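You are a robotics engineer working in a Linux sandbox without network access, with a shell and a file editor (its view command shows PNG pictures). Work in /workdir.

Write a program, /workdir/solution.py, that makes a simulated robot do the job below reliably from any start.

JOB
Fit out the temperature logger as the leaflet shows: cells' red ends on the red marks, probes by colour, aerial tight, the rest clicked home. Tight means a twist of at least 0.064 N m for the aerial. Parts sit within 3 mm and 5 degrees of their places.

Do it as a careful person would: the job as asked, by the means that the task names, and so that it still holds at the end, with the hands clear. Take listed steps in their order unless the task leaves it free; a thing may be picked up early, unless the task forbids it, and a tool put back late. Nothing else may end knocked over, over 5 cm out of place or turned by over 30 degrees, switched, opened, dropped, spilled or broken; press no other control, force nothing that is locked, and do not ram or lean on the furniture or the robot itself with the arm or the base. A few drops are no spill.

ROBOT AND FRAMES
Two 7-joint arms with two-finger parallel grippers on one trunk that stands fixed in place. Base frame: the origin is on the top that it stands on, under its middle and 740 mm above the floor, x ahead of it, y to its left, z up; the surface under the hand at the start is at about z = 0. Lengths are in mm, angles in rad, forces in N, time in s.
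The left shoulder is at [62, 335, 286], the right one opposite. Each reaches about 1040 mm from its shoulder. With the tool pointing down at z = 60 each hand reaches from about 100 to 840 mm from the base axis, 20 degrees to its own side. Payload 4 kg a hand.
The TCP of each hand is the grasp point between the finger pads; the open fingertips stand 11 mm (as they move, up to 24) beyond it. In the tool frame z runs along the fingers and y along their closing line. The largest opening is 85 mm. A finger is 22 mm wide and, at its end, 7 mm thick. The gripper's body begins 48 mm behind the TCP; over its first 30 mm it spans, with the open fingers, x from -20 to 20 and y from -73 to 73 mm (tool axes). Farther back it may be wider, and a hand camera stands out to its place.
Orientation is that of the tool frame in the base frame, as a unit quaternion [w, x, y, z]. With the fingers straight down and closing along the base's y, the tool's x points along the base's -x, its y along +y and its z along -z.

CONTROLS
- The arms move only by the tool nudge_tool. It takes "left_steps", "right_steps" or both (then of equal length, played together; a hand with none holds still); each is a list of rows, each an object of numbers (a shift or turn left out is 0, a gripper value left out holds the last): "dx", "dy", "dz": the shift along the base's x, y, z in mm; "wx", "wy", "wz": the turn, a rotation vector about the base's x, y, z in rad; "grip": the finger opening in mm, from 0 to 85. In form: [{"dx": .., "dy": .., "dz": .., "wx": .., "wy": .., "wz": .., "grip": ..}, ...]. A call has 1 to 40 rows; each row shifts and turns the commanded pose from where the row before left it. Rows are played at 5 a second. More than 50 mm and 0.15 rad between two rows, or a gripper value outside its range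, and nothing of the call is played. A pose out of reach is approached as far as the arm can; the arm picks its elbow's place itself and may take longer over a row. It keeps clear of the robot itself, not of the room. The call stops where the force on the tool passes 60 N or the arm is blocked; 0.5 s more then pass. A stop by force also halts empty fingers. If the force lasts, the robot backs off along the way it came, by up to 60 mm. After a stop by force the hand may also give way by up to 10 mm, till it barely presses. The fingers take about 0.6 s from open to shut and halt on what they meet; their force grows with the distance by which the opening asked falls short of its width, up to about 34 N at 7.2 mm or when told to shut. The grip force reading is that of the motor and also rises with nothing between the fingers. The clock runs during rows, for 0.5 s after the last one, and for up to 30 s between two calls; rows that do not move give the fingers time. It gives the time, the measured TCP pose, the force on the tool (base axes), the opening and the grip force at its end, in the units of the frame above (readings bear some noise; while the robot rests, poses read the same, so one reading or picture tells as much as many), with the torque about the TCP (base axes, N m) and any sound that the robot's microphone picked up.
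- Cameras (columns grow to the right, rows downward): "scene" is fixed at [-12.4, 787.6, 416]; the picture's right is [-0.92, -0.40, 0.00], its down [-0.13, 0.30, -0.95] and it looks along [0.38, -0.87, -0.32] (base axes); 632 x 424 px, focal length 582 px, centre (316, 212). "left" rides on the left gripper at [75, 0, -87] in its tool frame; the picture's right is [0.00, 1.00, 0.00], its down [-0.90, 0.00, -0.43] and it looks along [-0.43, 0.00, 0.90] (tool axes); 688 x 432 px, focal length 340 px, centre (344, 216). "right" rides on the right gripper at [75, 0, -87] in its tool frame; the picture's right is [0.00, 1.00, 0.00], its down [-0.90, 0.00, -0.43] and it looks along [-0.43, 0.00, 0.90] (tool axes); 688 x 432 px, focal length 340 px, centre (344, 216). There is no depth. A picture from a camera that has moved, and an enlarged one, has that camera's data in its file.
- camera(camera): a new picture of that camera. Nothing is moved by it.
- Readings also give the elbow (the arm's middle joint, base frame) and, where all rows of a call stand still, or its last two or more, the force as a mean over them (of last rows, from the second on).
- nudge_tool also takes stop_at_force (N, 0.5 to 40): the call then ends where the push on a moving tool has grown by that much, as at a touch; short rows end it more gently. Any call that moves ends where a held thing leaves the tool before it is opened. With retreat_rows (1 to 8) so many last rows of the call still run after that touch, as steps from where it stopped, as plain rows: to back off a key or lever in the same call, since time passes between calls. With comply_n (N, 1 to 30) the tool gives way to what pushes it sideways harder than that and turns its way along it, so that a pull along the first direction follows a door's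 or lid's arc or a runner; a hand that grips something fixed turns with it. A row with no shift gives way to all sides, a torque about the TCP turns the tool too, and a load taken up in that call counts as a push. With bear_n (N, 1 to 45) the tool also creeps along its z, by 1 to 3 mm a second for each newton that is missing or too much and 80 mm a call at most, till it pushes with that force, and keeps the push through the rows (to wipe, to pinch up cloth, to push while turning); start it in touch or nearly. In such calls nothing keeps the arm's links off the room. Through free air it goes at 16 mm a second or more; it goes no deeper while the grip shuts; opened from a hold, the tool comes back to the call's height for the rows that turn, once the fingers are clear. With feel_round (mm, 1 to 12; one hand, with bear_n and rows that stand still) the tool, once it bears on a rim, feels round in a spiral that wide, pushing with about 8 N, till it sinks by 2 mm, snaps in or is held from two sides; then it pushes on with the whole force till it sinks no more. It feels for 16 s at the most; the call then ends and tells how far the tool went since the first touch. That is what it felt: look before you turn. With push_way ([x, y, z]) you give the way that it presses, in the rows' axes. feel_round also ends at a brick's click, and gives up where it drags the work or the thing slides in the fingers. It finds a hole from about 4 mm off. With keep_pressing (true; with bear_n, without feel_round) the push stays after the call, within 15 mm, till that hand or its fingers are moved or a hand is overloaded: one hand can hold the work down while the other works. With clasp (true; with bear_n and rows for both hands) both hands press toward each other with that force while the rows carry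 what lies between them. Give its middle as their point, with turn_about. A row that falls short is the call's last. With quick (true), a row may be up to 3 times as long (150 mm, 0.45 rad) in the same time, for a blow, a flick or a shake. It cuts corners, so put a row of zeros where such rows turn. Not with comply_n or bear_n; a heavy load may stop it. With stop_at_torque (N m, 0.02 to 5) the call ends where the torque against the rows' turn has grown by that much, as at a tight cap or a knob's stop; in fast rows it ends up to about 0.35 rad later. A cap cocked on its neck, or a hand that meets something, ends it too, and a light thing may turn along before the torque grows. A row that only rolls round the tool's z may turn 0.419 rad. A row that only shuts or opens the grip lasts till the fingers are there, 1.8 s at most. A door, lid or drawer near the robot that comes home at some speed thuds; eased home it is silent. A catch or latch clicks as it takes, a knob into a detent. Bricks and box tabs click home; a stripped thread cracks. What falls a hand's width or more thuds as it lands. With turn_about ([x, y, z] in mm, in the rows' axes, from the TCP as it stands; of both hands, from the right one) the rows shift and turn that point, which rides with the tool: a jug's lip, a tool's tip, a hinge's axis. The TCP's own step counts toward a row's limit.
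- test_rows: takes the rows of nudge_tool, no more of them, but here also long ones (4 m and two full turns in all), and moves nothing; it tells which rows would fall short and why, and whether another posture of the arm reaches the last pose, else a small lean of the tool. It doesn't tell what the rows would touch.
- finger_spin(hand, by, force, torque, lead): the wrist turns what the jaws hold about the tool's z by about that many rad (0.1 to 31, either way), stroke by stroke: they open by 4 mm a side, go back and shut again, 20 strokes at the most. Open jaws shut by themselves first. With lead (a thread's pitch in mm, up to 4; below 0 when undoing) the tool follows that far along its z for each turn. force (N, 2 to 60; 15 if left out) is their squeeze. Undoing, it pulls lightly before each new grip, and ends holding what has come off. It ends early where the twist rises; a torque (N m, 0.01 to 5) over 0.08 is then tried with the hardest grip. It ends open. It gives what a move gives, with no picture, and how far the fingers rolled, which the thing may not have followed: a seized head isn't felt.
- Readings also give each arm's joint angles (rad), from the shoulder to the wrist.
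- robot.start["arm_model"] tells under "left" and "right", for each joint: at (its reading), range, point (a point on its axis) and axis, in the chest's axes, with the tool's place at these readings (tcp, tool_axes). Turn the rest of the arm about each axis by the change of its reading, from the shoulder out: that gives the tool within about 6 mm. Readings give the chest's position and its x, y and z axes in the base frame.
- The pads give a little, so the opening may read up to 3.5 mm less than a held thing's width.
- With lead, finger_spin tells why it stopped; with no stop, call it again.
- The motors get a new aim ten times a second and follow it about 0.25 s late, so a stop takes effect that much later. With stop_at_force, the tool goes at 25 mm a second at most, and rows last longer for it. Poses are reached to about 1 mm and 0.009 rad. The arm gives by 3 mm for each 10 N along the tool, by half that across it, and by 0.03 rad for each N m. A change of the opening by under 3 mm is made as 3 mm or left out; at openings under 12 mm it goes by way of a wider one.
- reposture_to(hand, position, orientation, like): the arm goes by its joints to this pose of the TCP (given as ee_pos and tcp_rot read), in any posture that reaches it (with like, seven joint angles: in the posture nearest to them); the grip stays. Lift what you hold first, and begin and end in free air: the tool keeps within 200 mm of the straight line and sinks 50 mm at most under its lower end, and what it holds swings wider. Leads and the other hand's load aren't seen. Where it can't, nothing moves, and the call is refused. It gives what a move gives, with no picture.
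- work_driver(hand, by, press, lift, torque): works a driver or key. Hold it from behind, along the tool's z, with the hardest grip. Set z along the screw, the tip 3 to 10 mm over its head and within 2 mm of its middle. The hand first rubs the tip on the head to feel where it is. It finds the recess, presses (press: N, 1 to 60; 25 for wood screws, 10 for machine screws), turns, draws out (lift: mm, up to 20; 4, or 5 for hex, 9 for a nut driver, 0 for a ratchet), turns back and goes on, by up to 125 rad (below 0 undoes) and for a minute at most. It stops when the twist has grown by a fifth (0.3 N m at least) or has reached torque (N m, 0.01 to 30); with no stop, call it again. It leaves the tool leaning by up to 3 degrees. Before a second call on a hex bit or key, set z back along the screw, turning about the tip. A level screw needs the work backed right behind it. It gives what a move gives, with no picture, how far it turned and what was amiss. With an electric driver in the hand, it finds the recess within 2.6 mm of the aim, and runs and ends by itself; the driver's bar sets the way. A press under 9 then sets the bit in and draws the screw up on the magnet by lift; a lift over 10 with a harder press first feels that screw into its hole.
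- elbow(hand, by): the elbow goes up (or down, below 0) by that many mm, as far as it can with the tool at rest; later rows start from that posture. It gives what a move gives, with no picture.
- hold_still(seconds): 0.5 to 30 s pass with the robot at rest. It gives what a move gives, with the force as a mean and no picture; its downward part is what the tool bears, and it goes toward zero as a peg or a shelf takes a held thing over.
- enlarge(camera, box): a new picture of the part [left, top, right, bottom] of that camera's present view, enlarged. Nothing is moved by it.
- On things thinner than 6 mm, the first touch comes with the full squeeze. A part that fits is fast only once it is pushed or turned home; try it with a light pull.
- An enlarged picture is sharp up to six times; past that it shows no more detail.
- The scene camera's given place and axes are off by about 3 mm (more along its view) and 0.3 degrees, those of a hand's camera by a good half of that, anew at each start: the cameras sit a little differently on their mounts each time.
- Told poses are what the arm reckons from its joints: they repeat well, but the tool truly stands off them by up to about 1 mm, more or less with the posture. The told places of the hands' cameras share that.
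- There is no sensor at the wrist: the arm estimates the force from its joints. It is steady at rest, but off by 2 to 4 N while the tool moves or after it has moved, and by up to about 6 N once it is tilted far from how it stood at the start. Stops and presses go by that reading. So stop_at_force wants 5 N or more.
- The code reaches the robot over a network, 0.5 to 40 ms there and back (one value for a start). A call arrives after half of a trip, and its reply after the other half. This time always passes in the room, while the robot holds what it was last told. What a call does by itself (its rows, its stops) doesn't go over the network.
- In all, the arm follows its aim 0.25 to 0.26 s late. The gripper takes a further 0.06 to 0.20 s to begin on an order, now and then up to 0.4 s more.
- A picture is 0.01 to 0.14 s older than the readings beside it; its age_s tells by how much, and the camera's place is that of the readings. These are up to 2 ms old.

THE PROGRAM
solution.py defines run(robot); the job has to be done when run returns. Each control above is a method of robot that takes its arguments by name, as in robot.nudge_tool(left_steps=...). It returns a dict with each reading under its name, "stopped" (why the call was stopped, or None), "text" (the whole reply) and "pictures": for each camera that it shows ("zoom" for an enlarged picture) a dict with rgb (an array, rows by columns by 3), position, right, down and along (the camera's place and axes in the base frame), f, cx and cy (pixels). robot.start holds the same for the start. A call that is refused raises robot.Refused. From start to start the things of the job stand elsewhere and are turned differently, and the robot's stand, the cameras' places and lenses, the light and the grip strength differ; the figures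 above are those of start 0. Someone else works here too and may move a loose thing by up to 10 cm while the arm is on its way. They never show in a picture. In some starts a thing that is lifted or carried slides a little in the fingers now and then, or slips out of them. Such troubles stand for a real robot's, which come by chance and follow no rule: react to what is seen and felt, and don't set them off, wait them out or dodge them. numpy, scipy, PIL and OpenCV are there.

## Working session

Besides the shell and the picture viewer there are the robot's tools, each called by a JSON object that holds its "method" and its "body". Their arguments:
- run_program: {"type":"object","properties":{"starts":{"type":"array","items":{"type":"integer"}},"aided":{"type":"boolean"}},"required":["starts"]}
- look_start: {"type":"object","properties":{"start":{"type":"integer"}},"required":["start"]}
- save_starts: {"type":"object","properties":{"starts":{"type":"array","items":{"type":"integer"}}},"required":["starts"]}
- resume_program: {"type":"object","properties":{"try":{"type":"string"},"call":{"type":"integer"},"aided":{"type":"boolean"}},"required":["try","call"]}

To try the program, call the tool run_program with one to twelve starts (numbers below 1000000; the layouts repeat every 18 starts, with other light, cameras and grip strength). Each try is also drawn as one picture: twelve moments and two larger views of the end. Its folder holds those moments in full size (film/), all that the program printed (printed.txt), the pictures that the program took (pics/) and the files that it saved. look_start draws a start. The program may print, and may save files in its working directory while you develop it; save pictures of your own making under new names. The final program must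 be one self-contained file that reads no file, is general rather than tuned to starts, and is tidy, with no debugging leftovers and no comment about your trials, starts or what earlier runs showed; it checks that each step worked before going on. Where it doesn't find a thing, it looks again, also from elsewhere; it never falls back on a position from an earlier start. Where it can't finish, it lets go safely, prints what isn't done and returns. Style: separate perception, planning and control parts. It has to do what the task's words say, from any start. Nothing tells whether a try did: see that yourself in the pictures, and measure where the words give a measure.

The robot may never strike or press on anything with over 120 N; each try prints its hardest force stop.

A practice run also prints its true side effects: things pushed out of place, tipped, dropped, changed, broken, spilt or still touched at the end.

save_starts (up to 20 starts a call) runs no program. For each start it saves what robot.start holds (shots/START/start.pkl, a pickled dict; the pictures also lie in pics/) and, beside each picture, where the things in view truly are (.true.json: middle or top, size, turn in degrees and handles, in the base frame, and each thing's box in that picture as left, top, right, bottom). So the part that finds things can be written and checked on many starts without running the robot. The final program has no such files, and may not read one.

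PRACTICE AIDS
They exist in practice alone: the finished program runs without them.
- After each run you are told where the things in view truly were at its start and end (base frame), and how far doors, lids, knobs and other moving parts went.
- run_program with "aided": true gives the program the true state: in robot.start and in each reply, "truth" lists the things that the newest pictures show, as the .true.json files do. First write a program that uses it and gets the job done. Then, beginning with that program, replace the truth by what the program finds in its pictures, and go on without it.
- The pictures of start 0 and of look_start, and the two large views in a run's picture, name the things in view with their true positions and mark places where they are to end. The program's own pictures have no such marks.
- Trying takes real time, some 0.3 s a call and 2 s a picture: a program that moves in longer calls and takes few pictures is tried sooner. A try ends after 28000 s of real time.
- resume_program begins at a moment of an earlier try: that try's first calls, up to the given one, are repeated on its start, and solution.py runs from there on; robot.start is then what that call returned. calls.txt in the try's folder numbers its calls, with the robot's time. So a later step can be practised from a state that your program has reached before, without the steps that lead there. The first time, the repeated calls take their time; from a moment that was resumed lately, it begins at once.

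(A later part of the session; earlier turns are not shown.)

```bash
cd /workdir && cat src/a_geometry.py src/b_models.py
```

```text
"""Fits out the temperature logger: cells, cover, display, memory stick, aerial, probes.

The file has five parts: geometry, models, perception, planning and control.
Lengths are in mm, angles in rad, forces in N. A pose is a 4 x 4 matrix.
"""
import collections
import contextlib
import functools
import itertools
import math
from dataclasses import dataclass

import cv2
import numpy as np
from scipy.ndimage import gaussian_filter
from scipy.spatial import ConvexHull
from scipy.spatial.transform import Rotation

# =====================================================================================
# Geometry
# =====================================================================================

X, Y, Z = np.eye(3)


def unit(v):
    v = np.asarray(v, float)
    return v / np.maximum(np.linalg.norm(v, axis=-1, keepdims=True), 1e-12)


def wrap(angle):
    return (angle + math.pi) % math.tau - math.pi


def rot(vector):
    """The rotation matrix of a rotation vector."""
    return cv2.Rodrigues(np.asarray(vector, float))[0]


def rotvec(matrix):
    return Rotation.from_matrix(matrix[:3, :3]).as_rotvec()


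def rot_between(a, b):
    """The smallest rotation that takes direction a to direction b."""
    axis = np.cross(a, b)
    if np.linalg.norm(axis) < 1e-9:
        axis = np.cross(a, X if abs(unit(a)[0]) < 0.9 else Y)
    return rot(unit(axis) * angle_between(a, b))


def angle_between(a, b):
    return math.acos(float(np.clip(unit(a) @ unit(b), -1, 1)))


def frame(rotation=None, place=(0, 0, 0)):
    pose = np.eye(4)
    if rotation is not None:
        pose[:3, :3] = rotation
    pose[:3, 3] = place
    return pose


def flat(x, y, z, yaw=0.0):
    return frame(rot(Z * yaw), (x, y, z))


def inverse(pose):
    return frame(pose[:3, :3].T, -pose[:3, :3].T @ pose[:3, 3])


def carry(pose, points):
    """Points of a frame, expressed in its parent."""
    return np.asarray(points, float) @ pose[:3, :3].T + pose[:3, 3]


def shifted(pose, by):
    return frame(pose[:3, :3], pose[:3, 3] + by)


def turned_about(pose, rotation, pivot):
    """The pose after a turn about a point of its own frame."""
    after = rotation @ pose[:3, :3]
    return frame(after, carry(pose, pivot) - after @ pivot)


def yaw_of(pose):
    return math.atan2(pose[1, 0], pose[0, 0])


def distance(a, b):
    return float(np.linalg.norm(a[:3, 3] - b[:3, 3]))


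def turn_between(a, b):
    return float(np.linalg.norm(rotvec(a[:3, :3] @ b[:3, :3].T)))


def is_over(a, b):
    """Whether the first pose is the second one, only higher."""
    return math.hypot(*(a - b)[:2, 3]) < 2 and a[2, 3] > b[2, 3] and turn_between(a, b) < 0.03


def ramp(value, zero_at, one_at):
    return np.clip((value - zero_at) / (one_at - zero_at), 0, 1)


def disc(radius):
    return cv2.getStructuringElement(cv2.MORPH_ELLIPSE, (2 * radius + 1,) * 2)


TOOL_DOWN = np.diag([-1.0, 1.0, -1.0])
CAMERA_PLACE = np.array([75.0, 0.0, -87.0])


def tool_rotation(heading, lean=(0, 0, 0)):
    """Fingers down with the camera facing along heading, then leant by a level rotation vector."""
    return rot(lean) @ rot(Z * heading) @ TOOL_DOWN


def heading_and_lean(pose):
    lean = rot_between(-Z, pose[:3, 2])
    return yaw_of(lean.T @ pose[:3, :3] @ TOOL_DOWN), rotvec(lean)


def tool_line(start, end, extra_turns=0, step=15.0, turn_step=0.1):
    """Tool poses on a straight line; the heading goes the short way, plus whole extra turns."""
    heading, lean = heading_and_lean(start)
    end_heading, end_lean = heading_and_lean(end)
    spin = wrap(end_heading - heading) + math.tau * extra_turns
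    turn = abs(spin) + np.linalg.norm(end_lean - lean)
    count = max(1, math.ceil(distance(start, end) / step), math.ceil(turn / turn_step))
    return [frame(tool_rotation(heading + s * spin, lean + s * (end_lean - lean)),
                  start[:3, 3] + s * (end[:3, 3] - start[:3, 3]))
            for s in np.arange(1, count + 1) / count]




# =====================================================================================
# Models
# =====================================================================================

PLAIN, PRINT, DARK, WHITE, BEIGE, SCREEN, RED, ORANGE, YELLOW, GREEN, TEAL, PURPLE = range(12)
NOTHING = -1


class Solid:
    """A convex body of one colour. A very thin one stands for a printed mark.

    A glossy face loses its colour when it is seen at less than the glancing angle.
    """

    def __init__(self, colour, corners, glancing=0.0):
        hull = ConvexHull(corners)
        self.colour, self.glancing = colour, glancing
        self.corners = hull.points[hull.vertices]
        self.centre = (self.corners.min(0) + self.corners.max(0)) / 2
        self.radius = np.linalg.norm(self.corners - self.centre, axis=1).max()
        self.triangles = hull.points[hull.simplices]
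        self.planes, self.face_of = np.unique(hull.equations.round(5) + 0.0, axis=0,
                                              return_inverse=True)
        pairs = [(i, k, j) for i, others in enumerate(hull.neighbors) for k, j in enumerate(others)
                 if self.face_of[i] < self.face_of[j]]
        self.edges = np.array([np.delete(self.triangles[i], k, axis=0) for i, k, _ in pairs])
        self.edge_faces = np.array([self.face_of[[i, j]] for i, _, j in pairs])

    def heights(self, points):
        """How far points lie above the plane of each face."""
        return points @ self.planes[:, :3].T + self.planes[:, 3]

    def cast(self, origins, directions):
        """How far each ray goes before it enters the solid; infinite where it misses."""
        slope = directions @ self.planes[:, :3].T
        slope[np.abs(slope) < 1e-9] = 1e-9
        reach = -self.heights(origins) / slope
        enter = np.where(slope < 0, reach, 0).max(1)
        return np.where(enter < np.where(slope > 0, reach, np.inf).min(1), enter, np.inf)

    def skin(self, spacing):
        """Points spread evenly over the surface, with their normals and the area of each."""
        a, b, c = self.triangles.transpose(1, 0, 2)
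        areas = np.cumsum(np.linalg.norm(np.cross(b - a, c - a), axis=1) / 2)
        count = max(10, int(areas[-1] / spacing ** 2))
        steps = np.arange(count) + 0.5
        which = np.searchsorted(areas, steps * areas[-1] / count)
        u, v = np.outer((0.7548777, 0.5698403), steps)[..., None] % 1
        u, v = np.where(u + v > 1, (1 - u, 1 - v), (u, v))
        points = a[which] + u * (b - a)[which] + v * (c - a)[which]
        return points, self.planes[self.face_of[which], :3], np.full(count, areas[-1] / count)

    def wires(self, spacing):
        """Points along all edges."""
        return np.concatenate([np.linspace(a, b, 2 + int(np.linalg.norm(b - a) / spacing))
                               for a, b in self.edges])

    def outline(self, eye, spacing):
        """Points on the outline as seen from the eye, and the direction of the edge at each."""
        facing = self.heights(eye)[self.edge_faces] > self.glancing * np.linalg.norm(eye - self.centre)
        starts, ends = self.edges[facing[:, 0] != facing[:, 1]].transpose(1, 0, 2)
        seen = np.linalg.norm(np.cross(ends - starts, unit(starts - eye)), axis=1)
        if not len(seen):
            return np.empty((0, 3)), np.empty((0, 3))
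        total = np.cumsum(seen)
        marks = np.arange(spacing / 2, total[-1], spacing)
        which = np.searchsorted(total, marks)
        share = ((total[which] - marks) / seen[which])[:, None]
        return ends[which] + share * (starts - ends)[which], unit(ends - starts)[which]


def block(colour, size, centre, bevel=0.0, glancing=0.0):
    corners = [np.multiply(signs, np.divide(size, 2) - bevel * (1 - keep))
               for signs in itertools.product((-1, 1), repeat=3) for keep in np.eye(3)]
    return Solid(colour, np.add(corners, centre), glancing)


def slab(colour, size, centre, radius):
    """A block whose upright edges are rounded."""
    width, depth, height = np.divide(size, 2) - (radius, radius, 0)
    arc = [(width + radius * math.cos(a), depth + radius * math.sin(a), height)
           for a in np.linspace(0, math.pi / 2, 4)]
    return Solid(colour, [np.multiply(signs, point) + centre for point in arc
                          for signs in itertools.product((-1, 1), repeat=3)])


def turned(colour, profile, x=0.0, y=0.0, sides=24):
    """A solid of revolution about an upright axis; the profile lists radius and height."""
    angles = (np.arange(sides) + 0.5) * math.tau / sides
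    grow = 1 + (math.pi / sides) ** 2 / 3
    return Solid(colour, [(x + grow * r * math.cos(a), y + grow * r * math.sin(a), z)
                          for r, z in profile for a in angles])


def patch(colour, width, depth, x, y, z):
    return block(colour, (width, depth, 0.04), (x, y, z + 0.02))


def spot(colour, diameter, x, y, z):
    return turned(colour, [(diameter / 2, z), (diameter / 2, z + 0.04)], x, y)


class Shape:
    """Solids that move as one."""

    def __init__(self, solids):
        self.solids = solids
        self.corners = np.concatenate([solid.corners for solid in solids])
        self.centre = (self.corners.min(0) + self.corners.max(0)) / 2
        self.radius = np.linalg.norm(self.corners - self.centre, axis=1).max()

    def cast(self, origins, directions):
        """The distance and the colour of what each ray meets first."""
        origins = np.broadcast_to(origins, directions.shape)
        reach, colour = np.full(len(directions), np.inf), np.full(len(directions), NOTHING)
        close = np.flatnonzero(passes_near(self, origins, directions))
        for solid in self.solids if len(close) else ():
            rays = close[passes_near(solid, origins[close], directions[close])]
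            if len(rays):
                hit = solid.cast(origins[rays], directions[rays])
                first = hit < reach[rays]
                reach[rays[first]], colour[rays[first]] = hit[first], solid.colour
        return reach, colour

    def holds(self, points, margin=0.0):
        """Which points lie inside, or within the margin."""
        return np.any([solid.heights(points).max(1) < margin for solid in self.solids], axis=0)

    def cloud(self):
        """Surface points, close enough for checks on room."""
        step = max(3.0, self.radius / 20)
        return thinned(np.concatenate([solid.wires(step) for solid in self.solids]
                                      + [solid.skin(1.5 * step)[0] for solid in self.solids]), step / 3)


def passes_near(body, origins, directions):
    offset = body.centre - origins
    along = np.einsum("ij,ij->i", offset, directions)
    return np.einsum("ij,ij->i", offset, offset) - along ** 2 < body.radius ** 2


def thinned(points, spacing):
    return points[np.unique((points / spacing).round(), axis=0, return_index=True)[1]]


def tip_reach(gap):
    """How far the fingertips stand beyond the TCP."""
    return math.sqrt(57.1 ** 2 - (gap / 2 - 5.6) ** 2) - 32.9


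def link(half_width, radius, start, end):
    """A bar of the finger linkage between two (y, z) points."""
    ring = [(radius * math.cos(a), radius * math.sin(a)) for a in np.arange(8) * math.tau / 8]
    return Solid(DARK, [(x, y + dy, z + dz) for x in (-half_width, half_width)
                        for y, z in (start, end) for dy, dz in ring])


HAND_BODY = Shape([
    block(DARK, (40, 84, 52), (0, 0, -74)), block(DARK, (24, 44, 38), (-45, 0, -102)),
    block(DARK, (30, 32, 32), (81, 0, -98)), block(DARK, (35, 32, 20), (52, 0, -115)),
    block(DARK, (52, 90, 35), (56, 0, -152)), turned(DARK, [(38, -100), (38, -145)], sides=12),
    turned(DARK, [(48, -145), (56, -300), (56, -360)], sides=12)])


@functools.cache
def fingers(gap):
    """Both fingers with their linkages, in the tool frame; the gap is a whole number."""
    tip, solids = tip_reach(gap), []
    for side in (-1, 1):
        face = side * gap / 2
        elbow = (face + side * 27, tip - 49)
        knuckle = (side * (57.5 + 0.1 * gap), -63.5 - 0.29 * gap)
        pad = [(x * width, face + side * y, tip - z) for x in (-1, 1) for y in (0, 7)
               for width, z in ((9.5, 0), (11, 1.5), (11, 37.5))]
        solids += [Solid(DARK, pad), block(DARK, (15, 5.5, 42), (0, face + side * 9.75, tip - 28)),
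                   link(19.5, 6.5, (face + side * 6.5, tip - 43), (side * 13, -78)),
                   link(13, 6, (face + side * 6.5, tip - 43), elbow),
                   link(13, 6, elbow, knuckle), link(13, 6, knuckle, (side * 30, -85))]
    return Shape(solids)


STAND = Shape([turned(PLAIN, [(58, 0), (58, 800)], 60, y, 12) for y in (-330, 330)]
              + [turned(PLAIN, [(54, 0), (54, 45), (45, 85)], sides=12),
                 block(PLAIN, (182, 62, 32), (-27, 0, 94)),
                 Solid(PLAIN, [(x + back, y, z) for x in (-20, 20) for y in (-20, 20)
                               for back, z in ((0, 100), (-150, 800))])])
WALL = Shape([block(PLAIN, (400, 1600, 800), (200, 0, 400))])
UNKNOWN = Shape([block(PLAIN, (500, 1200, 270), (550, 0, 135))])


@dataclass
class Handling:
    """How a part is held and fitted.

    grips: the axes along which the jaws can close on it, each with its width there.
    parks: the directions that may point down when it is laid on the bare table, the best first.
    depth: how far over its seat it can first meet the case.
    entry: how far over its seat it meets nothing if it is well aimed.
    force: the push that takes it home.  lean: the most that the hand may lean while it is fitted.
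    top: the point that the fingertips press on, and their opening for that.
    spare_grips: less firm grips, good only for getting it out of a tight place.
    """
    grips: tuple
    parks: tuple
    depth: float
    entry: float
    force: float
    lean: float
    top: tuple
    spare_grips: tuple = ()


class Kind(Shape):
    """What a thing looks like and how it can lie.

    keys: groups of colours that it is first picked out by.  proof: the support that a sighting needs.
    downs: the directions, in its own frame, that point down when it rests.
    spins: how many turns about its z leave it looking the same.
    level: the height of its frame, for a thing that always stands flat on the table.
    """

    def __init__(self, solids, keys, proof, downs=(-Z,), spins=1, handling=None, level=None):
        super().__init__(solids)
        self.keys, self.proof, self.handling, self.level = keys, proof, handling, level
        self.downs = unit(downs)
        self.rests = [rot_between(down, -Z) for down in self.downs]
        self.twins = np.array([flat(0, 0, 0, k * math.tau / spins) for k in range(spins)])
        self.is_round = spins > 4

    def underside(self, pose):
        """Of the directions that can point down at rest, the one that does so most in the pose."""
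        downs = np.concatenate([carry(twin, self.downs) for twin in self.twins])
        return downs[(downs @ pose[2, :3]).argmin()]

    def unrolled(self, pose):
        """The pose with a round part's roll taken out."""
        if self.is_round:
            return pose @ flat(0, 0, 0, math.atan2(-pose[2, 1], -pose[2, 0]))
        return pose

    def levelled(self, pose):
        """The nearest pose in which the thing could rest on a level top."""
        pose = self.unrolled(pose)
        return turned_about(pose, rot_between(pose[:3, :3] @ self.underside(pose), -Z), self.centre)

    def slant(self, pose):
        """How far the thing is turned from that pose of rest."""
        return turn_between(self.levelled(pose), self.unrolled(pose))

    def nearest_twin(self, pose, like):
        """Of the poses that look the same as the first, the one turned least from the second."""
        relative = pose[:3, :3].T @ like[:3, :3]
        spin = math.atan2(relative[1, 0] - relative[0, 1], relative[0, 0] + relative[1, 1])
        step = 1e-6 if self.is_round else math.tau / len(self.twins)
        return pose @ flat(0, 0, 0, step * round(spin / step))

    def flecks(self):
        """Open surface points: their places, normals, areas and colours."""
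        parts = []
        for solid in self.solids:
            points, normals, areas = solid.skin(min(self.radius / 6, solid.radius / 2.5))
            keep = ~self.holds(points + 0.02 * normals) & (solid.colour != PLAIN)
            parts.append((points[keep], normals[keep], areas[keep],
                          np.full(keep.sum(), solid.colour)))
        return [np.concatenate(column) for column in zip(*parts)]


CASE_HEIGHT = 37.0
SOCKETS = {PURPLE: (30, 40), GREEN: (-8, 40), YELLOW: (-46, 40), RED: (-84, 40)}
DISPLAY_SLOT, STICK_SLOT, STUD, BAY_Y, BAY_XS = (-55, -5), (30, -5), (84, 40), -51, (28.5, -28.5)


def case_solids():
    solids = [slab(WHITE, (210.4, 150.4, 2.5), (0, -2, -1.25), 3),
              slab(PLAIN, (210, 150, CASE_HEIGHT - 2.5), (0, -2, -1.25 - CASE_HEIGHT / 2), 3),
              patch(DARK, 34.5, 16.5, *DISPLAY_SLOT, 0), patch(DARK, 22.3, 14.9, *STICK_SLOT, 0),
              turned(PLAIN, [(6.2, 0), (6.2, 3.3)], *STUD, 6), turned(PLAIN, [(3, 3), (3, 10.5)], *STUD)]
    solids += [spot(colour, 24.6, x, y, 0) for colour, (x, y) in SOCKETS.items()]
    solids += [block(DARK, (5.2, 24.7, 19), (x, BAY_Y, 9.5)) for x in (-57.1, 0, 57.1)]
    for x in BAY_XS:
        solids += [patch(DARK, 50.5, 21.6, x + 0.8, BAY_Y, 0), patch(RED, 13.5, 18.7, x + 17.6, BAY_Y, 0.04)]
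        solids += [block(DARK, (5.7, 3.3, 12), (x + dx, BAY_Y + dy, 6))
                   for dx in (-20, 20) for dy in (-15.2, 15.2)]
    return solids


def probe_kind(colour):
    return Kind([turned(PLAIN, [(2.4, -14), (3, -13.4), (3, 0)]),
                 turned(colour, [(7.4, 0), (7.9, 0.6), (7.9, 26.5), (3.4, 33.5)]),
                 turned(PLAIN, [(2.5, 33.5), (2.5, 71.3), (1.2, 72.8)])],
                [[colour]], 0.33, (-Z, X), 24, Handling(((Y, 15.8),), (X,), 15, 9, 22, 0.9, ((0, 0, 31), 9), ((Y, 5),)))


CASE = Kind(case_solids(), [[PURPLE], [GREEN], [YELLOW]], 0.27, level=CASE_HEIGHT)
CELL = Kind([turned(DARK, [(12.4, -25), (13, -24.4), (13, 12.2)]),
             turned(RED, [(13, 12.2), (13, 23.8)]), turned(PLAIN, [(3.5, 23.8), (3.5, 25)])],
            [[RED]], 0.33, (X, -Z), 24, Handling(((Y, 26), (Z, 50)), (X,), 20, 12, 16, 0.45, ((-13, 0, 0), 0)))
COVER = Kind([block(TEAL, (128, 42, 32), (0, 0, 16), 0.8, 0.2), patch(PLAIN, 122, 36, 0, 0, -0.01)],
             [[TEAL]], 0.33, (-Z, Y, Z, X), 2, Handling(((Y, 42), (Z, 32)), (-Z, X, Y, Z), 26, 22, 22, 0.3, ((0, 0, 32), 0)))
DISPLAY = Kind([block(DARK, (54, 34, 16), (0, 0, 8), 1.1), block(PLAIN, (24, 6, 8), (0, 0, -4)),
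                patch(SCREEN, 46.5, 18.5, 0, 4.7, 16)]
               + [spot(ORANGE, 6, x, -10.8, 16) for x in (-13.6, 0, 13.6)],
               [[DARK, SCREEN, ORANGE], [SCREEN]], 0.4,
               (-Z, (0, 0.55, -1), (0, -0.55, -1), Y, -Y, X, -X, Z), 1,
               Handling(((X, 54), (Y, 34)), ((0, 0.55, -1), (0, -0.55, -1), Y, -Y, Z), 9, 8, 23, 0.7, ((0, 5, 16), 0)))
STICK = Kind([block(ORANGE, (19, 12, 34), (0, 0, 17), 0.9), block(PLAIN, (12, 4.5, 11), (0, 0, -5.5))],
             [[ORANGE]], 0.33, (Y, X, -Z, Z), 2, Handling(((X, 19), (Y, 12), (Z, 45)), (Y, X), 12, 8, 20, 0.9, ((0, 0, 34), 0)))
AERIAL = Kind([turned(DARK, [(8.5, 0), (8.5, 19), (5.7, 29.5)]),
               turned(DARK, [(5.7, 29.5), (4.4, 83), (3.2, 84.6), (1.2, 85)])],
              [[DARK]], 0.55, (-Z, X), 24, Handling(((Y, 10.5),), (-Z, X), 8, 6, 8, 0.05, ((0, 0, 15), 28), ((Y, 17),)))
PROBES = {colour: probe_kind(colour) for colour in SOCKETS}
PROBE_BOARD = Kind([block(BEIGE, (169.5, 169.5, 10), (0, 0, 5)), slab(PLAIN, (144, 22, 16), (0, 58, 18), 3),
                    slab(PLAIN, (48, 28, 10), (-40, -35, 15), 3), patch(DARK, 26, 8, -40, -35, 20),
                    slab(PLAIN, (24, 16, 14), (50, -48, 17), 3), patch(DARK, 13.5, 6.5, 50, -48, 24)],
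                   [[BEIGE]], 0.3, level=0)
BATTERY_BOARD = Kind([block(BEIGE, (159.5, 169.5, 10), (0, 0, 5))], [[BEIGE]], 0.3, spins=2, level=0)
CRADLES = Shape([block(PLAIN, (29, 37, 15.5), (x, y, 7.75)) for x in (-35, 35) for y in (-33.5, 33.5)])
LEAFLET = Kind([Solid(PRINT, [(x, y + back, z) for x in (-210, 210) for back in (0, 0.5)
                              for y, z in ((-95.6, 0), (53.9, 266))])], [], 0.3, level=0)
SHADES = {
    CASE: [Solid(DARK, [(x * (105 + spread), y * (75 + spread) - 2, z) for x, y in ends
                        for spread, z in ((0, -3), (0, -CASE_HEIGHT), (8, -CASE_HEIGHT))])
           for ends in itertools.pairwise([(1, 1), (1, -1), (-1, -1), (-1, 1), (1, 1)])],
    LEAFLET: [Solid(DARK, [(x, y, z) for x in (-215, 215) for y, z in ((-95, 0), (54, 266), (140, 0))])]}


@dataclass(eq=False)
class Thing:
    """One thing on the table; its pose is None while it isn't known, and doubtful if it wants a look.

    Its strictness scales the proof that a sighting of it needs; it is eased when searches fail.
    A part also has a seat, the pose that it is to end in, in the case's frame. It is fast once it
    has been pushed or screwed home, and fitted once it has been seen in its seat after that.
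    """
    name: str
    kind: Shape
    pose: np.ndarray = None
    last_place: np.ndarray = None
    doubtful: bool = True
    strictness: float = 1.0
    seat: np.ndarray = None
    fast: bool = False
    fitted: bool = False

    @property
    def middle(self):
        return carry(self.pose, self.kind.centre)


def job_parts():
    """The parts in the leaflet's order."""
    cells = [Thing(f"{name} cell", CELL, seat=frame(rot(Y * math.pi / 2), (x, BAY_Y, 12)))
             for name, x in zip(("first", "second"), BAY_XS)]
    probes = [Thing(f"{name} probe", PROBES[colour], seat=flat(*SOCKETS[colour], -1))
              for name, colour in (("purple", PURPLE), ("green", GREEN), ("yellow", YELLOW), ("red", RED))]
    return [*cells, Thing("cover", COVER, seat=flat(0, BAY_Y, -1)),
            Thing("display", DISPLAY, seat=flat(*DISPLAY_SLOT, -1)),
            Thing("memory stick", STICK, seat=flat(*STICK_SLOT, -1)),
            Thing("aerial", AERIAL, seat=flat(*STUD, 2.5)), *probes]
```

```bash
cd /workdir && cat src/c_perception.py | head -330
```

```text
# =====================================================================================
# Perception
# =====================================================================================

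HUES = {RED: (357, 9, 14), ORANGE: (19, 8, 13), YELLOW: (42, 10, 15), GREEN: (138, 22, 32),
        TEAL: (189, 12, 20), PURPLE: (276, 22, 34)}


def likeness(pixels):
    """How well pixels fit each colour, from 0 to 1. The fourth channel is the light round about."""
    red, green, blue, around = np.moveaxis(pixels, -1, 0)
    hue, saturation, value = cv2.split(cv2.cvtColor(pixels[..., :3].copy(), cv2.COLOR_RGB2HSV))
    vivid = ramp(saturation * value / (value + 15), 0.33, 0.52)
    warmth = (red - blue) / (red + blue + 20) - 0.125 * np.log((value + 1) / 130)
    greenness = (green - 0.7 * red - 0.3 * blue) / (value + 20)
    relative = (value + 10) / (around + 10)
    like = np.empty((PURPLE + 1, *value.shape), np.float32)
    for colour, (middle, inner, outer) in HUES.items():
        like[colour] = vivid * ramp(np.abs((hue - middle + 180) % 360 - 180), outer, inner)
    dark = np.maximum(ramp(value, 45, 25), ramp(relative, 0.75, 0.5) * ramp(value, 115, 75))
    like[DARK] = dark * (1 - like[RED:].max(0))
    like[WHITE] = like[PRINT] = ramp(relative, 0.85, 1.15) * (1 - vivid)
    like[SCREEN] = ramp(greenness, 0.02, 0.06) * (1 - vivid) * (1 - dark)
    like[BEIGE] = ramp(warmth, 0.03, 0.09) * (1 - vivid) * (1 - like[SCREEN]) * (1 - dark)
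    like[PLAIN] = 0.7 - 0.4 * vivid
    return like


class Camera:
    """What has been learnt about one hand's camera: its colour cast and its error of mounting."""

    def __init__(self):
        self.cast = np.ones(3, np.float32)
        self.error = np.eye(4)

    def balance(self, views):
        """Takes the middle colour of the table top for grey."""
        pixels = np.concatenate([view.rgb[:270:4, 120:560:4].reshape(-1, 3) for view in views])
        pixels = pixels[(pixels.mean(1) > 60) & (pixels.max(1) < 235)].astype(np.float32)
        if len(pixels):
            self.cast = np.median(pixels / pixels.mean(1, keepdims=True), axis=0)


class View:
    """One picture of a hand's camera, with the place of the camera, the fingers and their load."""

    def __init__(self, picture, camera, tool, gap, held=None):
        self.rgb, self.camera, self.focal = picture["rgb"], camera, picture["f"]
        self.centre = np.array([picture["cx"], picture["cy"]]) - 0.5
        self.told = frame(np.transpose([picture[k] for k in ("right", "down", "along")]),
                          picture["position"])
        self.tool = tool
        self.hand = [Thing("fingers", fingers(round(gap)), tool)] + ([held] if held else [])

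    @property
    def pose(self):
        return self.told @ self.camera.error

    def project(self, points):
        pose = self.pose
        local = (points - pose[:3, 3]) @ pose[:3, :3]
        return self.centre + self.focal * local[..., :2] / np.maximum(local[..., 2:], 1)

    def contains(self, places, margin=0):
        return np.all((places > margin) & (places < np.array(self.rgb.shape[1::-1]) - 1 - margin), -1)

    def scale(self, points):
        """Pixels to the millimetre at the points."""
        return self.focal / np.maximum((points - self.pose[:3, 3]) @ self.pose[:3, 2], 1)

    def pixels(self):
        colours = cv2.GaussianBlur(self.rgb / self.camera.cast, (0, 0), 0.6)
        small = cv2.resize(colours.max(2), None, fx=1 / 8, fy=1 / 8, interpolation=cv2.INTER_AREA)
        around = cv2.GaussianBlur(small, (0, 0), 25 * self.focal / max(self.told[2, 3], 150) / 8)
        return np.dstack([colours, cv2.resize(around, self.rgb.shape[1::-1])])

    def colours(self):
        half = cv2.resize(self.pixels, None, fx=0.5, fy=0.5, interpolation=cv2.INTER_AREA)
        like, grey = likeness(half), half[..., :3].mean(2)
        lines = ramp(cv2.morphologyEx(grey, cv2.MORPH_BLACKHAT, disc(2)) / (grey + 30), 0.06, 0.15)
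        like[PRINT] = ramp(cv2.GaussianBlur(lines, (0, 0), 6), 0.01, 0.07)
        glare = ramp(half[..., :3].min(2), 190, 230)
        return np.maximum(2 * like - 1, 0.8 * glare - 1).astype(np.float16)

    def shadow(self, solids, pose):
        """The part of the half-size picture that the solids cover."""
        mask = np.zeros(self.colours.shape[1:], np.uint8)
        for solid in solids:
            points = carry(pose, solid.corners if solid.radius < 100 else solid.wires(40))
            points = points[self.scale(points) < self.focal / 15]
            if len(points) > 2:
                corners = (self.project(points) / 2).round().astype(np.int32)
                cv2.fillConvexPoly(mask, cv2.convexHull(corners), 1)
        return cv2.dilate(mask, disc(2)) > 0

    def evidence(self, palette, others):
        """For each colour, a half-size map from -1 to 1 that leaves out what others account for."""
        screens = self.hand + [thing for thing in others if thing.kind in (LEAFLET, STAND)]
        unseen = np.any([self.shadow(thing.kind.solids, thing.pose) for thing in screens], axis=0)
        maps = np.where(unseen, 0, self.colours[palette]).astype(np.float32)
        for colour, shown in zip(palette, maps):
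            for thing in others:
                alike = [solid for solid in thing.kind.solids if colour in (solid.colour, PRINT)]
                taken = self.shadow(alike, thing.pose)
                if colour == DARK and thing.kind in SHADES:
                    taken |= self.shadow(SHADES[thing.kind], thing.pose)
                shown[taken] = np.minimum(shown[taken], -0.2)
            if colour == DARK:
                np.minimum(shown, 0.5, out=shown)
        maps[:, [0, -1]] = maps[:, :, [0, -1]] = 0
        return maps


class Search:
    """A rough search for one kind of thing, by where its colours show in several views."""

    def __init__(self, kind, views, others):
        self.kind, self.views = kind, views
        self.palette, self.codes = np.unique(kind.flecks[3], return_inverse=True)
        self.maps = [view.evidence(self.palette, others) for view in views]
        self.random = np.random.default_rng(0)

    @staticmethod
    def _cells(view, maps, points):
        places = (view.project(points) / 2 + 0.25).astype(np.int32)
        return np.clip(places[..., 1], 0, maps.shape[1] - 1), np.clip(places[..., 0], 0, maps.shape[2] - 1)

    def score(self, poses):
        """The area over which each pose agrees with the pictures, less that where it doesn't."""
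        if len(poses) > 300:
            return np.concatenate([self.score(poses[i:i + 300]) for i in range(0, len(poses), 300)])
        points, normals, areas, _ = self.kind.flecks
        turned_back = poses[:, :3, :3].transpose(0, 2, 1)
        places = points @ turned_back + poses[:, None, :3, 3]
        total = np.zeros(len(poses))
        for view, maps in zip(self.views, self.maps):
            eyes = (turned_back @ (view.pose[:3, 3] - poses[:, :3, 3])[..., None])[..., 0]
            facing = np.maximum(unit(eyes - self.kind.centre) @ normals.T, 0)
            total += (facing * maps[(self.codes, *self._cells(view, maps, places))]) @ areas
        return total - np.abs(total) * ramp(self._lowest(poses), -3, -15)

    def _lowest(self, poses):
        return (poses[:, 2, :3] @ self.kind.corners.T).min(1) + poses[:, 2, 3]

    def peaks(self, key, low, high):
        """The places between two corners where the key colours stand out in most views."""
        grain = max(np.median(np.ptp(solid.corners, axis=0)) / 3
                    for solid in self.kind.solids if solid.colour in key)
        step = max(grain / 2, (high - low)[:2].max() / 250)
        grid = np.stack(np.meshgrid(*(np.arange(a, b, d) for a, b, d in zip(
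            low, high, (step, step, 9))), indexing="ij"), -1)
        shown = np.array([maps[np.isin(self.palette, key)].max(0)[self._cells(view, maps, grid)]
                          for view, maps in zip(self.views, self.maps)])
        votes = np.maximum(shown, 0).sum(0) ** 2 / (1 + np.abs(shown).sum(0))
        near, far = (gaussian_filter(votes, (size / step, size / step, 0.7), mode="nearest")
                     for size in (grain, 3 * grain))
        votes = near - 0.8 * far
        best = votes.max(2)
        rows, columns = np.nonzero((best >= cv2.dilate(best, disc(3))) & (best > 0.02 * best.max()))
        order = np.argsort(-best[rows, columns])[:8 if DARK in key else 4]
        return [grid[i, j, votes[i, j].argmax()] for i, j in zip(rows[order], columns[order])]

    def guesses(self, key, place):
        """Every way of lying that puts the key colours on the place."""
        points, normals, areas, colours = self.kind.flecks
        poses = []
        for rest in self.kind.rests:
            weights = areas * np.isin(colours, key) * np.maximum(normals @ rest[2] + 0.5, 1e-6)
            anchor = weights @ points / weights.sum()
            spun = self.kind.is_round and abs(rest[2, 2]) > 0.9
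            count = 1 if spun else 24 if self.kind.level is None else 72
            for yaw in np.arange(count) * math.tau / count:
                rotation = rot(Z * yaw) @ rest
                poses.append(frame(rotation, place - rotation @ anchor))
        return poses

    def climb(self, poses, widths, tries):
        """Improves poses by trying small random changes of them."""
        freedom = np.array([1, 1, 1, 1, 1, 1] if self.kind.level is None else [1, 1, 0, 0, 0, 1])
        sizes = freedom * np.repeat([1, 1 / self.kind.radius], 3) * max(1, self.kind.radius / 60)
        for width in widths:
            changes = self.random.normal(size=(len(poses), tries, 6)) * sizes * width
            changes[:, 0] = 0
            trials = changed(np.repeat(poses, tries, 0), changes.reshape(-1, 6), self.kind.centre)
            order = np.argsort(-self.score(trials).reshape(-1, tries))[:, :tries // 8, None]
            poses = changed(poses, np.take_along_axis(changes, order, 1).mean(1), self.kind.centre)
        return poses

    def distinct(self, poses, count):
        """The best of the poses, no two of them alike."""
        poses, chosen = poses[np.argsort(-self.score(poses))], []
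        while len(poses) and len(chosen) < count:
            chosen.append(poses[0])
            poses = poses[mismatch(self.kind, poses[0], poses) > 0.35 * self.kind.radius]
        return np.array(chosen)

    def best(self, guesses, count):
        poses = np.array(guesses)
        if self.kind.level is None:
            poses[:, 2, 3] -= np.minimum(self._lowest(poses), 0)
        else:
            poses[:, 2, 3] = self.kind.level
        for share, widths, tries in ((8, (6, 4), 24), (2, (4, 3, 2, 1.5, 1), 40)):
            poses = self.climb(self.distinct(poses, share * count), widths, tries)
        return self.distinct(poses, count)


def changed(poses, changes, pivot):
    """Each pose after its change: a shift, and a turn about a point of its own frame."""
    after = poses.copy()
    after[:, :3, :3] = Rotation.from_rotvec(changes[:, 3:]).as_matrix() @ poses[:, :3, :3]
    after[:, :3, 3] += changes[:, :3] + (poses - after)[:, :3, :3] @ pivot
    return after


def mismatch(kind, pose, others):
    """About how far the points of a thing lie apart in two poses, its symmetry allowed for."""
    relative = inverse(pose) @ others
    cosine = relative[..., 2, 2] if kind.is_round else np.max(
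        [np.trace(relative @ twin, axis1=-2, axis2=-1) / 2 - 1 for twin in kind.twins], axis=0)
    apart = relative[..., :3, :] @ np.append(kind.centre, 1) - kind.centre
    return np.linalg.norm(apart, axis=-1) + 0.7 * kind.radius * np.arccos(np.clip(cosine, -1, 1))


def first_met(things, eye, points):
    """The distance and colour of what lies first on the lines from the eye through the points."""
    directions = unit(points - eye)
    reach, colour = np.full(len(points), np.inf), np.full(len(points), NOTHING)
    for thing in things:
        hit, met = thing.kind.cast(carry(inverse(thing.pose), eye), directions @ thing.pose[:3, :3])
        colour = np.where(hit < reach, met, colour)
        reach = np.minimum(hit, reach)
    return reach, colour


class Outline:
    """The edges that a thing in a given pose should show in a view."""

    def __init__(self, kind, pose, view, others):
        eye = view.pose[:3, 3]
        spacing = max(min(kind.radius / 22, 3), 2 / view.scale(carry(pose, kind.centre)))
        pieces = []
        for solid in kind.solids:
            points, edges = solid.outline(carry(inverse(pose), eye), spacing)
            points, centre = carry(pose, points), carry(pose, solid.centre)
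            outward = unit(np.cross(edges @ pose[:3, :3].T, points - eye))
            outward *= np.sign(np.einsum("ij,ij->i", outward, points - centre))[:, None]
            pieces.append((points, outward, np.full(len(points), solid.colour)))
        points, outward, inside = (np.concatenate(column) for column in zip(*pieces))
        framed = view.contains(view.project(points), 4)
        points, outward, inside = points[framed], outward[framed], inside[framed]
        probes = np.concatenate([points - 0.3 * outward, points + 0.6 * outward])
        own, own_colour = (v.reshape(2, -1) for v in first_met([Thing("", kind, pose)], eye, probes))
        others = [thing for thing in view.hand if thing.kind is not kind] + others
        met, colour = (v.reshape(2, -1) for v in first_met(others, eye, probes))
        reach = np.linalg.norm(points - eye, axis=1)
        outside = np.where(own[1] < met[1] + 2, own_colour[1],
                           np.where(colour[1] == inside, inside, NOTHING))
        in_sight = (own_colour[0] == inside) & (own[0] > reach - 5) & (met.min(0) > reach - 4)
        keep = in_sight & (outside != inside)
        self.view, self.spacing = view, spacing
        self.length = spacing * (in_sight if kind.solids[0].glancing else keep).sum()
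        self.points, self.outward = points[keep], outward[keep]
        self.inside, self.outside = inside[keep], outside[keep]

    def match(self, reach):
        """For each point the three best edges within the reach: how far outward, and how good."""
        if not len(self.points):
            return np.zeros((0, 3)), np.zeros((0, 3))
        view, index = self.view, np.arange(len(self.points))
        places = view.project(self.points)
        along = unit(view.project(self.points + np.cross(
            self.outward, unit(self.points - view.pose[:3, 3]))) - places)
        across = along[:, ::-1] * (1, -1)
        scale = np.einsum("ij,ij->i", view.project(self.points + self.outward) - places, across)
        across, scale = across * np.sign(scale)[:, None], np.maximum(np.abs(scale), 1e-3)
        half = math.ceil(reach * np.median(scale)) + 1
        steps = np.arange(-half - 3, half + 4)
        lines = (places[:, None] + steps[:, None] * across[:, None]).astype(np.float32)
        profile = sum(cv2.remap(view.pixels, lines + (side * along[:, None]).astype(np.float32), None,
                                cv2.INTER_LINEAR, borderMode=cv2.BORDER_REPLICATE)
                      for side in (-1.5, 0, 1.5)) / 3
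        slope = np.linalg.norm(profile[:, 4:-2, :3] - profile[:, 2:-4, :3], axis=2)
        contrast = slope / (profile[:, 3:-3, :3].mean(2) + 25)
        like = likeness(profile)
        inner = like[self.inside, index]
        outer = np.where((self.outside > PRINT)[:, None], like[self.outside, index],
                         np.where((self.inside == PLAIN)[:, None], 1, 1 - inner))
        quality = (contrast / (contrast + 0.15) * (0.1 + 0.9 * inner[:, :-6])
                   * (0.3 + 0.7 * outer[:, 6:]))
        padded = np.pad(slope, ((0, 0), (1, 1)), constant_values=1e6)
        quality *= (slope >= padded[:, :-2]) & (slope > padded[:, 2:])
        best, index = np.argsort(-quality, axis=1)[:, :3], index[:, None]
        before, at, after = (padded[index, best + k] for k in range(3))
        fine = np.clip((after - before) / np.maximum(4 * at - 2 * before - 2 * after, 1e-6), -0.5, 0.5)
        return (steps[3:-3][best] + fine) / scale[:, None], quality[index, best]


@dataclass
class Sighting:
    """A pose with its support: how well the edges in sight bear it out, and how long they are."""
    pose: np.ndarray
    support: float
    length: float

    @property
    def merit(self):
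        return (self.support - 0.2) * self.length


def judge(kind, pose, views, others):
    total = judged = length = 0.0
    for view in views:
        outline = Outline(kind, pose, view, others)
        tolerance = 0.5 + 1 / view.scale(carry(pose, kind.centre))
        offsets, quality = outline.match(1.5 * tolerance)
        total += outline.spacing * (quality / (1 + (offsets / tolerance) ** 4)).max(1).sum()
        judged += outline.spacing * len(offsets)
        length += outline.length
    return Sighting(pose, total / max(judged, 2 * kind.radius), length)


def leeway(shifts, turns, axes=None):
    """The stiffness with which a fit is held to its first guess, from how far off that may be."""
    axes = np.kron(np.eye(2), np.eye(3) if axes is None else axes[:3, :3])
    return axes @ np.diag(np.concatenate([shifts, turns]) ** -2.0) @ axes.T
```

```bash
cd /workdir && cat src/c_perception.py | tail -n +331
```

```text
LOOSE = leeway((10, 10, 10), (0.3, 0.3, 0.3))
LEVEL = leeway((10, 10, 0.3), (0.001, 0.001, 0.1))
RESTING = leeway((10, 10, 0.1), (0.01, 0.01, 0.3))
UPRIGHT = leeway((10, 10, 10), (0.001, 0.001, 0.1))
MOUNTING = leeway((1.5, 1.5, 2), (0.003, 0.003, 0.003))


def consensus(rows, offsets, quality, stiffness, reach):
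    """The change of pose that brings most outline points onto edges, by a random search."""
    random, step = np.random.default_rng(0), np.zeros(6)
    spread = np.linalg.inv(stiffness)
    every = np.s_[::1 + len(rows) // 250]
    for width in np.geomspace(reach / 4, reach / 10, 5):
        steps = random.multivariate_normal(step, spread, 200)
        misses = (steps @ rows[every].T)[..., None] - offsets[every]
        best = steps[np.argsort(-(quality[every] / (1 + (misses / width) ** 2)).max(2).sum(1))[:12]]
        step, spread = best.mean(0), 0.8 * np.cov(best.T) + 0.2 * spread
    return step


def refine(kind, guess, views, others, stiffness, reaches=(4, 2, 1), camera=None):
    """Fits a pose to the edges in the views. With a camera, its error of mounting is fitted too.

    Each view may also shift a little, since the arm knows its own place only so well.
    """
    pose, size = guess, 12 + 3 * len(views)
    for reach in reaches:
        pivot = carry(pose, kind.centre)
        columns = []
        for number, view in enumerate(views):
            outline = Outline(kind, pose, view, others)
            points, outward, axes = outline.points, outline.outward, view.pose[:3, :3]
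            rows = np.zeros((len(points), size))
            rows[:, :3], rows[:, 3:6] = outward, np.cross(points - pivot, outward)
            if view.camera is camera:
                rows[:, 6:9], rows[:, 9:12] = -outward @ axes, np.cross(outward, points - view.pose[:3, 3]) @ axes
            rows[:, 12 + 3 * number:15 + 3 * number] = outward
            columns.append((rows, *outline.match(reach), 0.2 + 0.4 / view.scale(points)[:, None]))
        rows, offsets, quality, noises = map(np.concatenate, zip(*columns))
        prior, drift, step = np.eye(size) / 0.3 ** 2, np.zeros(size), np.zeros(size)
        prior[:6, :6], prior[6:12, 6:12] = stiffness, MOUNTING
        drift[:6] = *(pivot - carry(guess, kind.centre)), *rotvec(pose @ inverse(guess))
        if camera:
            drift[6:12] = *camera.error[:3, 3], *rotvec(camera.error)
        elif reach > 2.5:
            near = leeway([reach / 2] * 3, [0.7 * reach / kind.radius] * 3)
            step[:6] = consensus(rows[:, :6], offsets, quality, stiffness + near, reach)
        for width in np.geomspace(reach if camera else min(reach, 1.2), reach / 8, 5):
            misses = ((rows @ step)[:, None] - offsets) / np.maximum(width, noises)
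            trust = (quality / noises / (1 + misses ** 2)) ** 2
            step = np.linalg.solve(rows.T * trust.sum(1) @ rows + prior,
                                   rows.T @ (trust * offsets).sum(1) - prior @ drift)
        pose = changed(pose[None], step[None, :6], kind.centre)[0]
        if camera:
            camera.error = camera.error @ frame(rot(step[9:12]), step[6:9])
    return pose


def fit(kind, guess, views, others, stiffness, reaches=(4, 2, 1)):
    return judge(kind, refine(kind, guess, views, others, stiffness, reaches), views, others)


def at_rest(kind, sighting, views, others):
    """The sighting of a part that lies level, if that fits the views about as well."""
    slant = kind.slant(sighting.pose)
    if kind.level is not None or slant > 0.25:
        return sighting
    rival = fit(kind, kind.levelled(sighting.pose), views, others, UPRIGHT, (2, 1))
    return rival if slant < 0.03 or rival.support > 0.93 * sighting.support else sighting


def lookalikes(kind, pose):
    """Poses that are easily taken for this one: turned about the main body, or shifted."""
    changes = [(0, 0, 0, *pose[:3, axis] * k * math.pi / 2)
               for axis in ((0, 1, 2) if kind.level is None else (2,)) for k in (1, 2, 3)]
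    if kind is LEAFLET:
        changes = [(*pose[:3, 0] * slide, 0, 0, 0) for slide in (-140, -70, 70, 140)]
    elif kind.level is None:
        changes += [(0, 0, dz, 0, 0, 0) for dz in (-4, 4, 8)]
        changes.append((0, 0, 0, *rotvec(rot_between(pose[:3, :3] @ kind.underside(pose), -Z))))
    return changed(np.array([pose] * len(changes)), np.array(changes), kind.solids[0].centre)


def plausibility(kind, pose, others):
    """One for a thing at rest, less for one that leans, and zero for one inside another of its kind."""
    core = carry(pose, kind.centre + 0.7 * (kind.cloud - kind.centre))
    overlap = sum(kind.holds(carry(inverse(other.pose), core)).mean() for other in others if other.kind is kind)
    return ramp(overlap, 0.3, 0.05) * (1 - 0.15 * ramp(kind.slant(pose), 0.1, 0.25))


def sinking(kind, pose, others):
    """How deep a part, without its plug, would be sunk into the table, a board or the case."""
    points = carry(pose, np.concatenate([solid.corners for solid in kind.solids if solid.colour != PLAIN]))
    floors = np.zeros(len(points))
    for other in others:
        if other.kind in (CASE, PROBE_BOARD, BATTERY_BOARD):
            top = other.kind.solids[0]
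            inset = np.ptp(top.corners, axis=0) / 2 - np.abs(carry(inverse(other.pose), points) - top.centre)
            floors[inset[:, :2].min(1) > 4] = carry(other.pose, top.corners)[:, 2].max()
    return (floors - points[:, 2]).max()


def fit_part(kind, guess, views, others, reaches):
    """Fits a loose part; one that comes out sunk into a top, as along its shadow, is tried on that top."""
    sighting = fit(kind, guess, views, others, LOOSE, reaches)
    depth = sinking(kind, sighting.pose, others)
    if depth < 2.5:
        return sighting
    sighting.support *= max(0.4, 1.05 - 0.05 * depth)
    up = np.mean([view.pose[:3, 3] for view in views], axis=0) - sighting.pose[:3, 3]
    raised = fit(kind, shifted(sighting.pose, up * depth / up[2]), views, others, RESTING, reaches)
    return max(sighting, raised, key=lambda option: option.support)


def locate(kind, views, others, low, high, hints=()):
    """The sighting of a kind of thing that the views bear out best, or None."""
    def fitted(pose):
        if kind.level is None:
            return fit_part(kind, pose, views, others, reaches)
        return fit(kind, pose, views, others, LEVEL, reaches)

    def worth(sighting):
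        colour_score = max(search.score(sighting.pose[None])[0], 0)
        return max(sighting.merit, 0) * colour_score ** 0.25 * plausibility(kind, sighting.pose, others)

    search = Search(kind, views, others)
    reaches = (50, 15, 3, 1) if kind is LEAFLET else (max(7, kind.radius / 7), 3, 1)
    groups = [search.guesses(key, place) for key in kind.keys for place in search.peaks(key, low, high)]
    if not groups and not len(hints):
        return None
    poses = [*search.best(sum(groups, list(hints)), 4), *(search.best(group, 1)[0] for group in groups)]
    poses = [*search.distinct(np.array(poses), 10), *(hints if len(hints) == 1 else ())]
    best = max(map(fitted, poses), key=worth)
    for _ in range(3):
        poses = lookalikes(kind, best.pose)
        scores = search.score(poses) / max(search.score(best.pose[None])[0], 1)
        rivals = [poses[i] for i in np.argsort(-scores)[:13 if kind.level is None else 3] if scores[i] > 0.5]
        rival = max(map(fitted, rivals), key=worth, default=best)
        if worth(rival) < 1.01 * worth(best) + 1e-9:
            break
        best = rival
    return at_rest(kind, best, views, others)


@functools.cache
def assembly(parts):
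    """The case with some parts in their seats, as one kind of thing."""
    added = [Solid(solid.colour, carry(part.seat, solid.corners)) for part in parts for solid in part.kind.solids]
    return Kind(CASE.solids + added, CASE.keys, CASE.proof, level=CASE.level)


class Scene:
    """What is known about the things on the table."""

    LOW, HIGH = np.array([40.0, -620, 5]), np.array([660.0, 680, 85])

    def __init__(self):
        self.stand = Thing("stand", STAND, np.eye(4))
        self.case, self.leaflet = Thing("case", CASE), Thing("leaflet", LEAFLET)
        self.boards = [Thing("probe board", PROBE_BOARD), Thing("battery board", BATTERY_BOARD)]
        self.parts = job_parts()
        self.phantoms = []

    def known(self, *without):
        things = [self.stand, self.case, self.leaflet, *self.boards, *self.parts]
        return [thing for thing in things if thing.pose is not None and thing not in without]

    def obstacles(self, *without):
        """The things that are known, the cells' low cradles, and the wall a little way behind the leaflet."""
        known = self.known(*without)
        cradles = [Thing("cradles", CRADLES, thing.pose) for thing in known if thing.kind is BATTERY_BOARD]
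        return known + cradles + [Thing("wall", WALL, flat(self.leaflet.pose[0, 3] + 115, 0, 0))]

    def loose(self):
        """The parts that are not yet in the case, and the boards; the easiest to see come first."""
        things = [part for part in self.parts if not part.fast] + self.boards
        return sorted(things, key=lambda thing: DARK in thing.kind.keys[0])

    def seat(self, part):
        return self.case.pose @ part.seat

    def misfit(self, part):
        """How far a part is from its seat: sideways, upward, and turned."""
        seat = part.kind.nearest_twin(self.seat(part), part.pose)
        offset = part.middle - carry(seat, part.kind.centre)
        return math.hypot(*offset[:2]), offset[2], turn_between(seat, part.pose)

    def is_home(self, part):
        sideways, upward, turn = self.misfit(part)
        return part.fast and sideways < 3 and upward < 2.5 and turn < 0.08

    def place(self, thing, pose):
        """Notes a thing's pose; what is fast in the case goes with the case."""
        thing.pose = thing.kind.unrolled(pose)
        for part in self.parts if thing is self.case else ():
            if part.fast:
                part.pose = self.seat(part)

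    def lose(self, thing):
        """Forgets a thing's pose, and keeps where it was."""
        if thing.pose is not None:
            thing.last_place, thing.pose = thing.middle, None
        thing.doubtful, thing.fast, thing.fitted = True, False, False

    def accept(self, thing, sighting, proof):
        found = sighting is not None and sighting.support > proof * thing.strictness * thing.kind.proof
        if found:
            self.place(thing, sighting.pose)
            thing.doubtful &= sighting.support < 1.2 * thing.kind.proof
        return found

    def find(self, thing, views, centre=None, spread=None, proof=1.0):
        """Searches the views for a thing, everywhere or round a place, and tells whether it is there.

        The two boards look much alike, so the probes' board is looked for where the probes are.
        """
        low, high = self.LOW, self.HIGH
        probes = [part.middle for part in self.known() if part.kind in PROBES.values() and not part.fast]
        if thing.kind is PROBE_BOARD and len(probes) > 1:
            centre, spread = np.median(probes, axis=0), 260
        if centre is not None:
            low, high = np.append(centre[:2] - spread, low[2]), np.append(centre[:2] + spread, high[2])
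        kind, riders, hints = thing.kind, (), [] if thing.pose is None else [thing.pose]
        if thing is self.case:
            riders = tuple(part for part in self.parts if part.fast)
            kind = assembly(riders)
        elif thing is self.leaflet:
            hints = [flat(x, y, 0, math.radians(yaw)) for x in range(400, 760, 25)
                     for y in range(-400, 401, 50) for yaw in range(-130, -49, 8)]
        phantoms = [phantom for phantom in self.phantoms if phantom.kind is kind]
        sighting = locate(kind, views, self.known(thing, *riders) + phantoms, low, high, hints)
        note("find", thing, sighting and sighting.pose, sighting and sighting.support, bool(sighting and sighting.support > proof * kind.proof), views)  # DEV
        return self.accept(thing, sighting, proof)

    def track(self, thing, views, stiffness=None, proof=1.0):
        """Follows a thing that has moved a few millimetres at the most, and tells whether it is there."""
        kind, others = thing.kind, self.known(thing)
        if stiffness is None:
            sighting = fit(kind, thing.pose, views, others, LOOSE if kind.level is None else LEVEL)
            sighting = at_rest(kind, sighting, views, others)
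        else:
            sighting = fit(kind, thing.pose, views, others, stiffness)
        note("track", thing, sighting.pose, sighting.support, sighting.support > proof * kind.proof, views)  # DEV
        return self.accept(thing, sighting, proof)

    def regauge(self, held, views):
        """Measures a part in the fingers, and tells whether it is to be seen there.

        One camera can hardly tell its distance or its turn about the pads, so these are taken to
        be as they were, unless the picture is much better explained by a slip.
        """
        kind, tool, others = held.kind, views[0].tool, self.known()
        sight = unit(held.middle - views[0].pose[:3, 3])
        axes = np.transpose([np.cross(tool[:3, 1], sight), tool[:3, 1], sight])
        firm, *sunk = (fit(kind, shifted(held.pose, -Z * drop), views, others,
                           leeway((1, 1, 0.05), (0.002,) * 3, axes), (2.5, 1)) for drop in (0, 3, 6, 9, 12))
        slid = max(sunk, key=lambda sighting: sighting.support)
        best = slid if slid.support > 1.15 * firm.support + 0.03 else firm
        swung = fit(kind, best.pose, views, others, leeway((6, 1, 3), (0.002, 0.1, 0.002), axes), (8, 3, 1))
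        best = swung if swung.support > 1.35 * best.support + 0.04 else best
        note("in hand", held, tool, firm, slid if best is firm else best, best is not firm, views)  # DEV
        if best.support > 0.6 * kind.proof:
            held.pose = best.pose
        return best.support > 0.6 * kind.proof

    def showing(self, thing, views):
        """The views that show most of a thing, if it is where it is thought to be."""
        points = carry(thing.pose, thing.kind.cloud[::1 + len(thing.kind.cloud) // 60])
        shown = []
        for view in views:
            eye = view.pose[:3, 3]
            free = first_met(view.hand + self.known(thing), eye, points)[0] > np.linalg.norm(points - eye, axis=1) - 3
            if (free & view.contains(view.project(points), 3)).mean() > 0.7:
                shown.append(view)
        return shown

    def review(self, views, *without):
        """Checks the loose things that the views show, and forgets those that are no longer there."""
        for thing in self.loose():
            if thing.pose is not None and thing not in without:
                shown = self.showing(thing, views)
                if len(shown) > 1 and not (self.track(thing, shown) or self.find(thing, shown, thing.middle, 60)):
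                    self.lose(thing)

    def calibrate(self, camera, views):
        """Learns a camera's error of mounting from views of the case, and tells whether that worked."""
        others = self.known(self.case)
        pose = refine(CASE, self.case.pose, views, others, LEVEL, (5, 3, 2, 1, 1), camera)
        support = judge(CASE, pose, views, others).support
        note("calibrate", self.case, pose, support, camera.error[:3, 3], views)  # DEV
        if support > CASE.proof:
            self.place(self.case, pose)
        else:
            camera.error = np.eye(4)
        return support > CASE.proof
```

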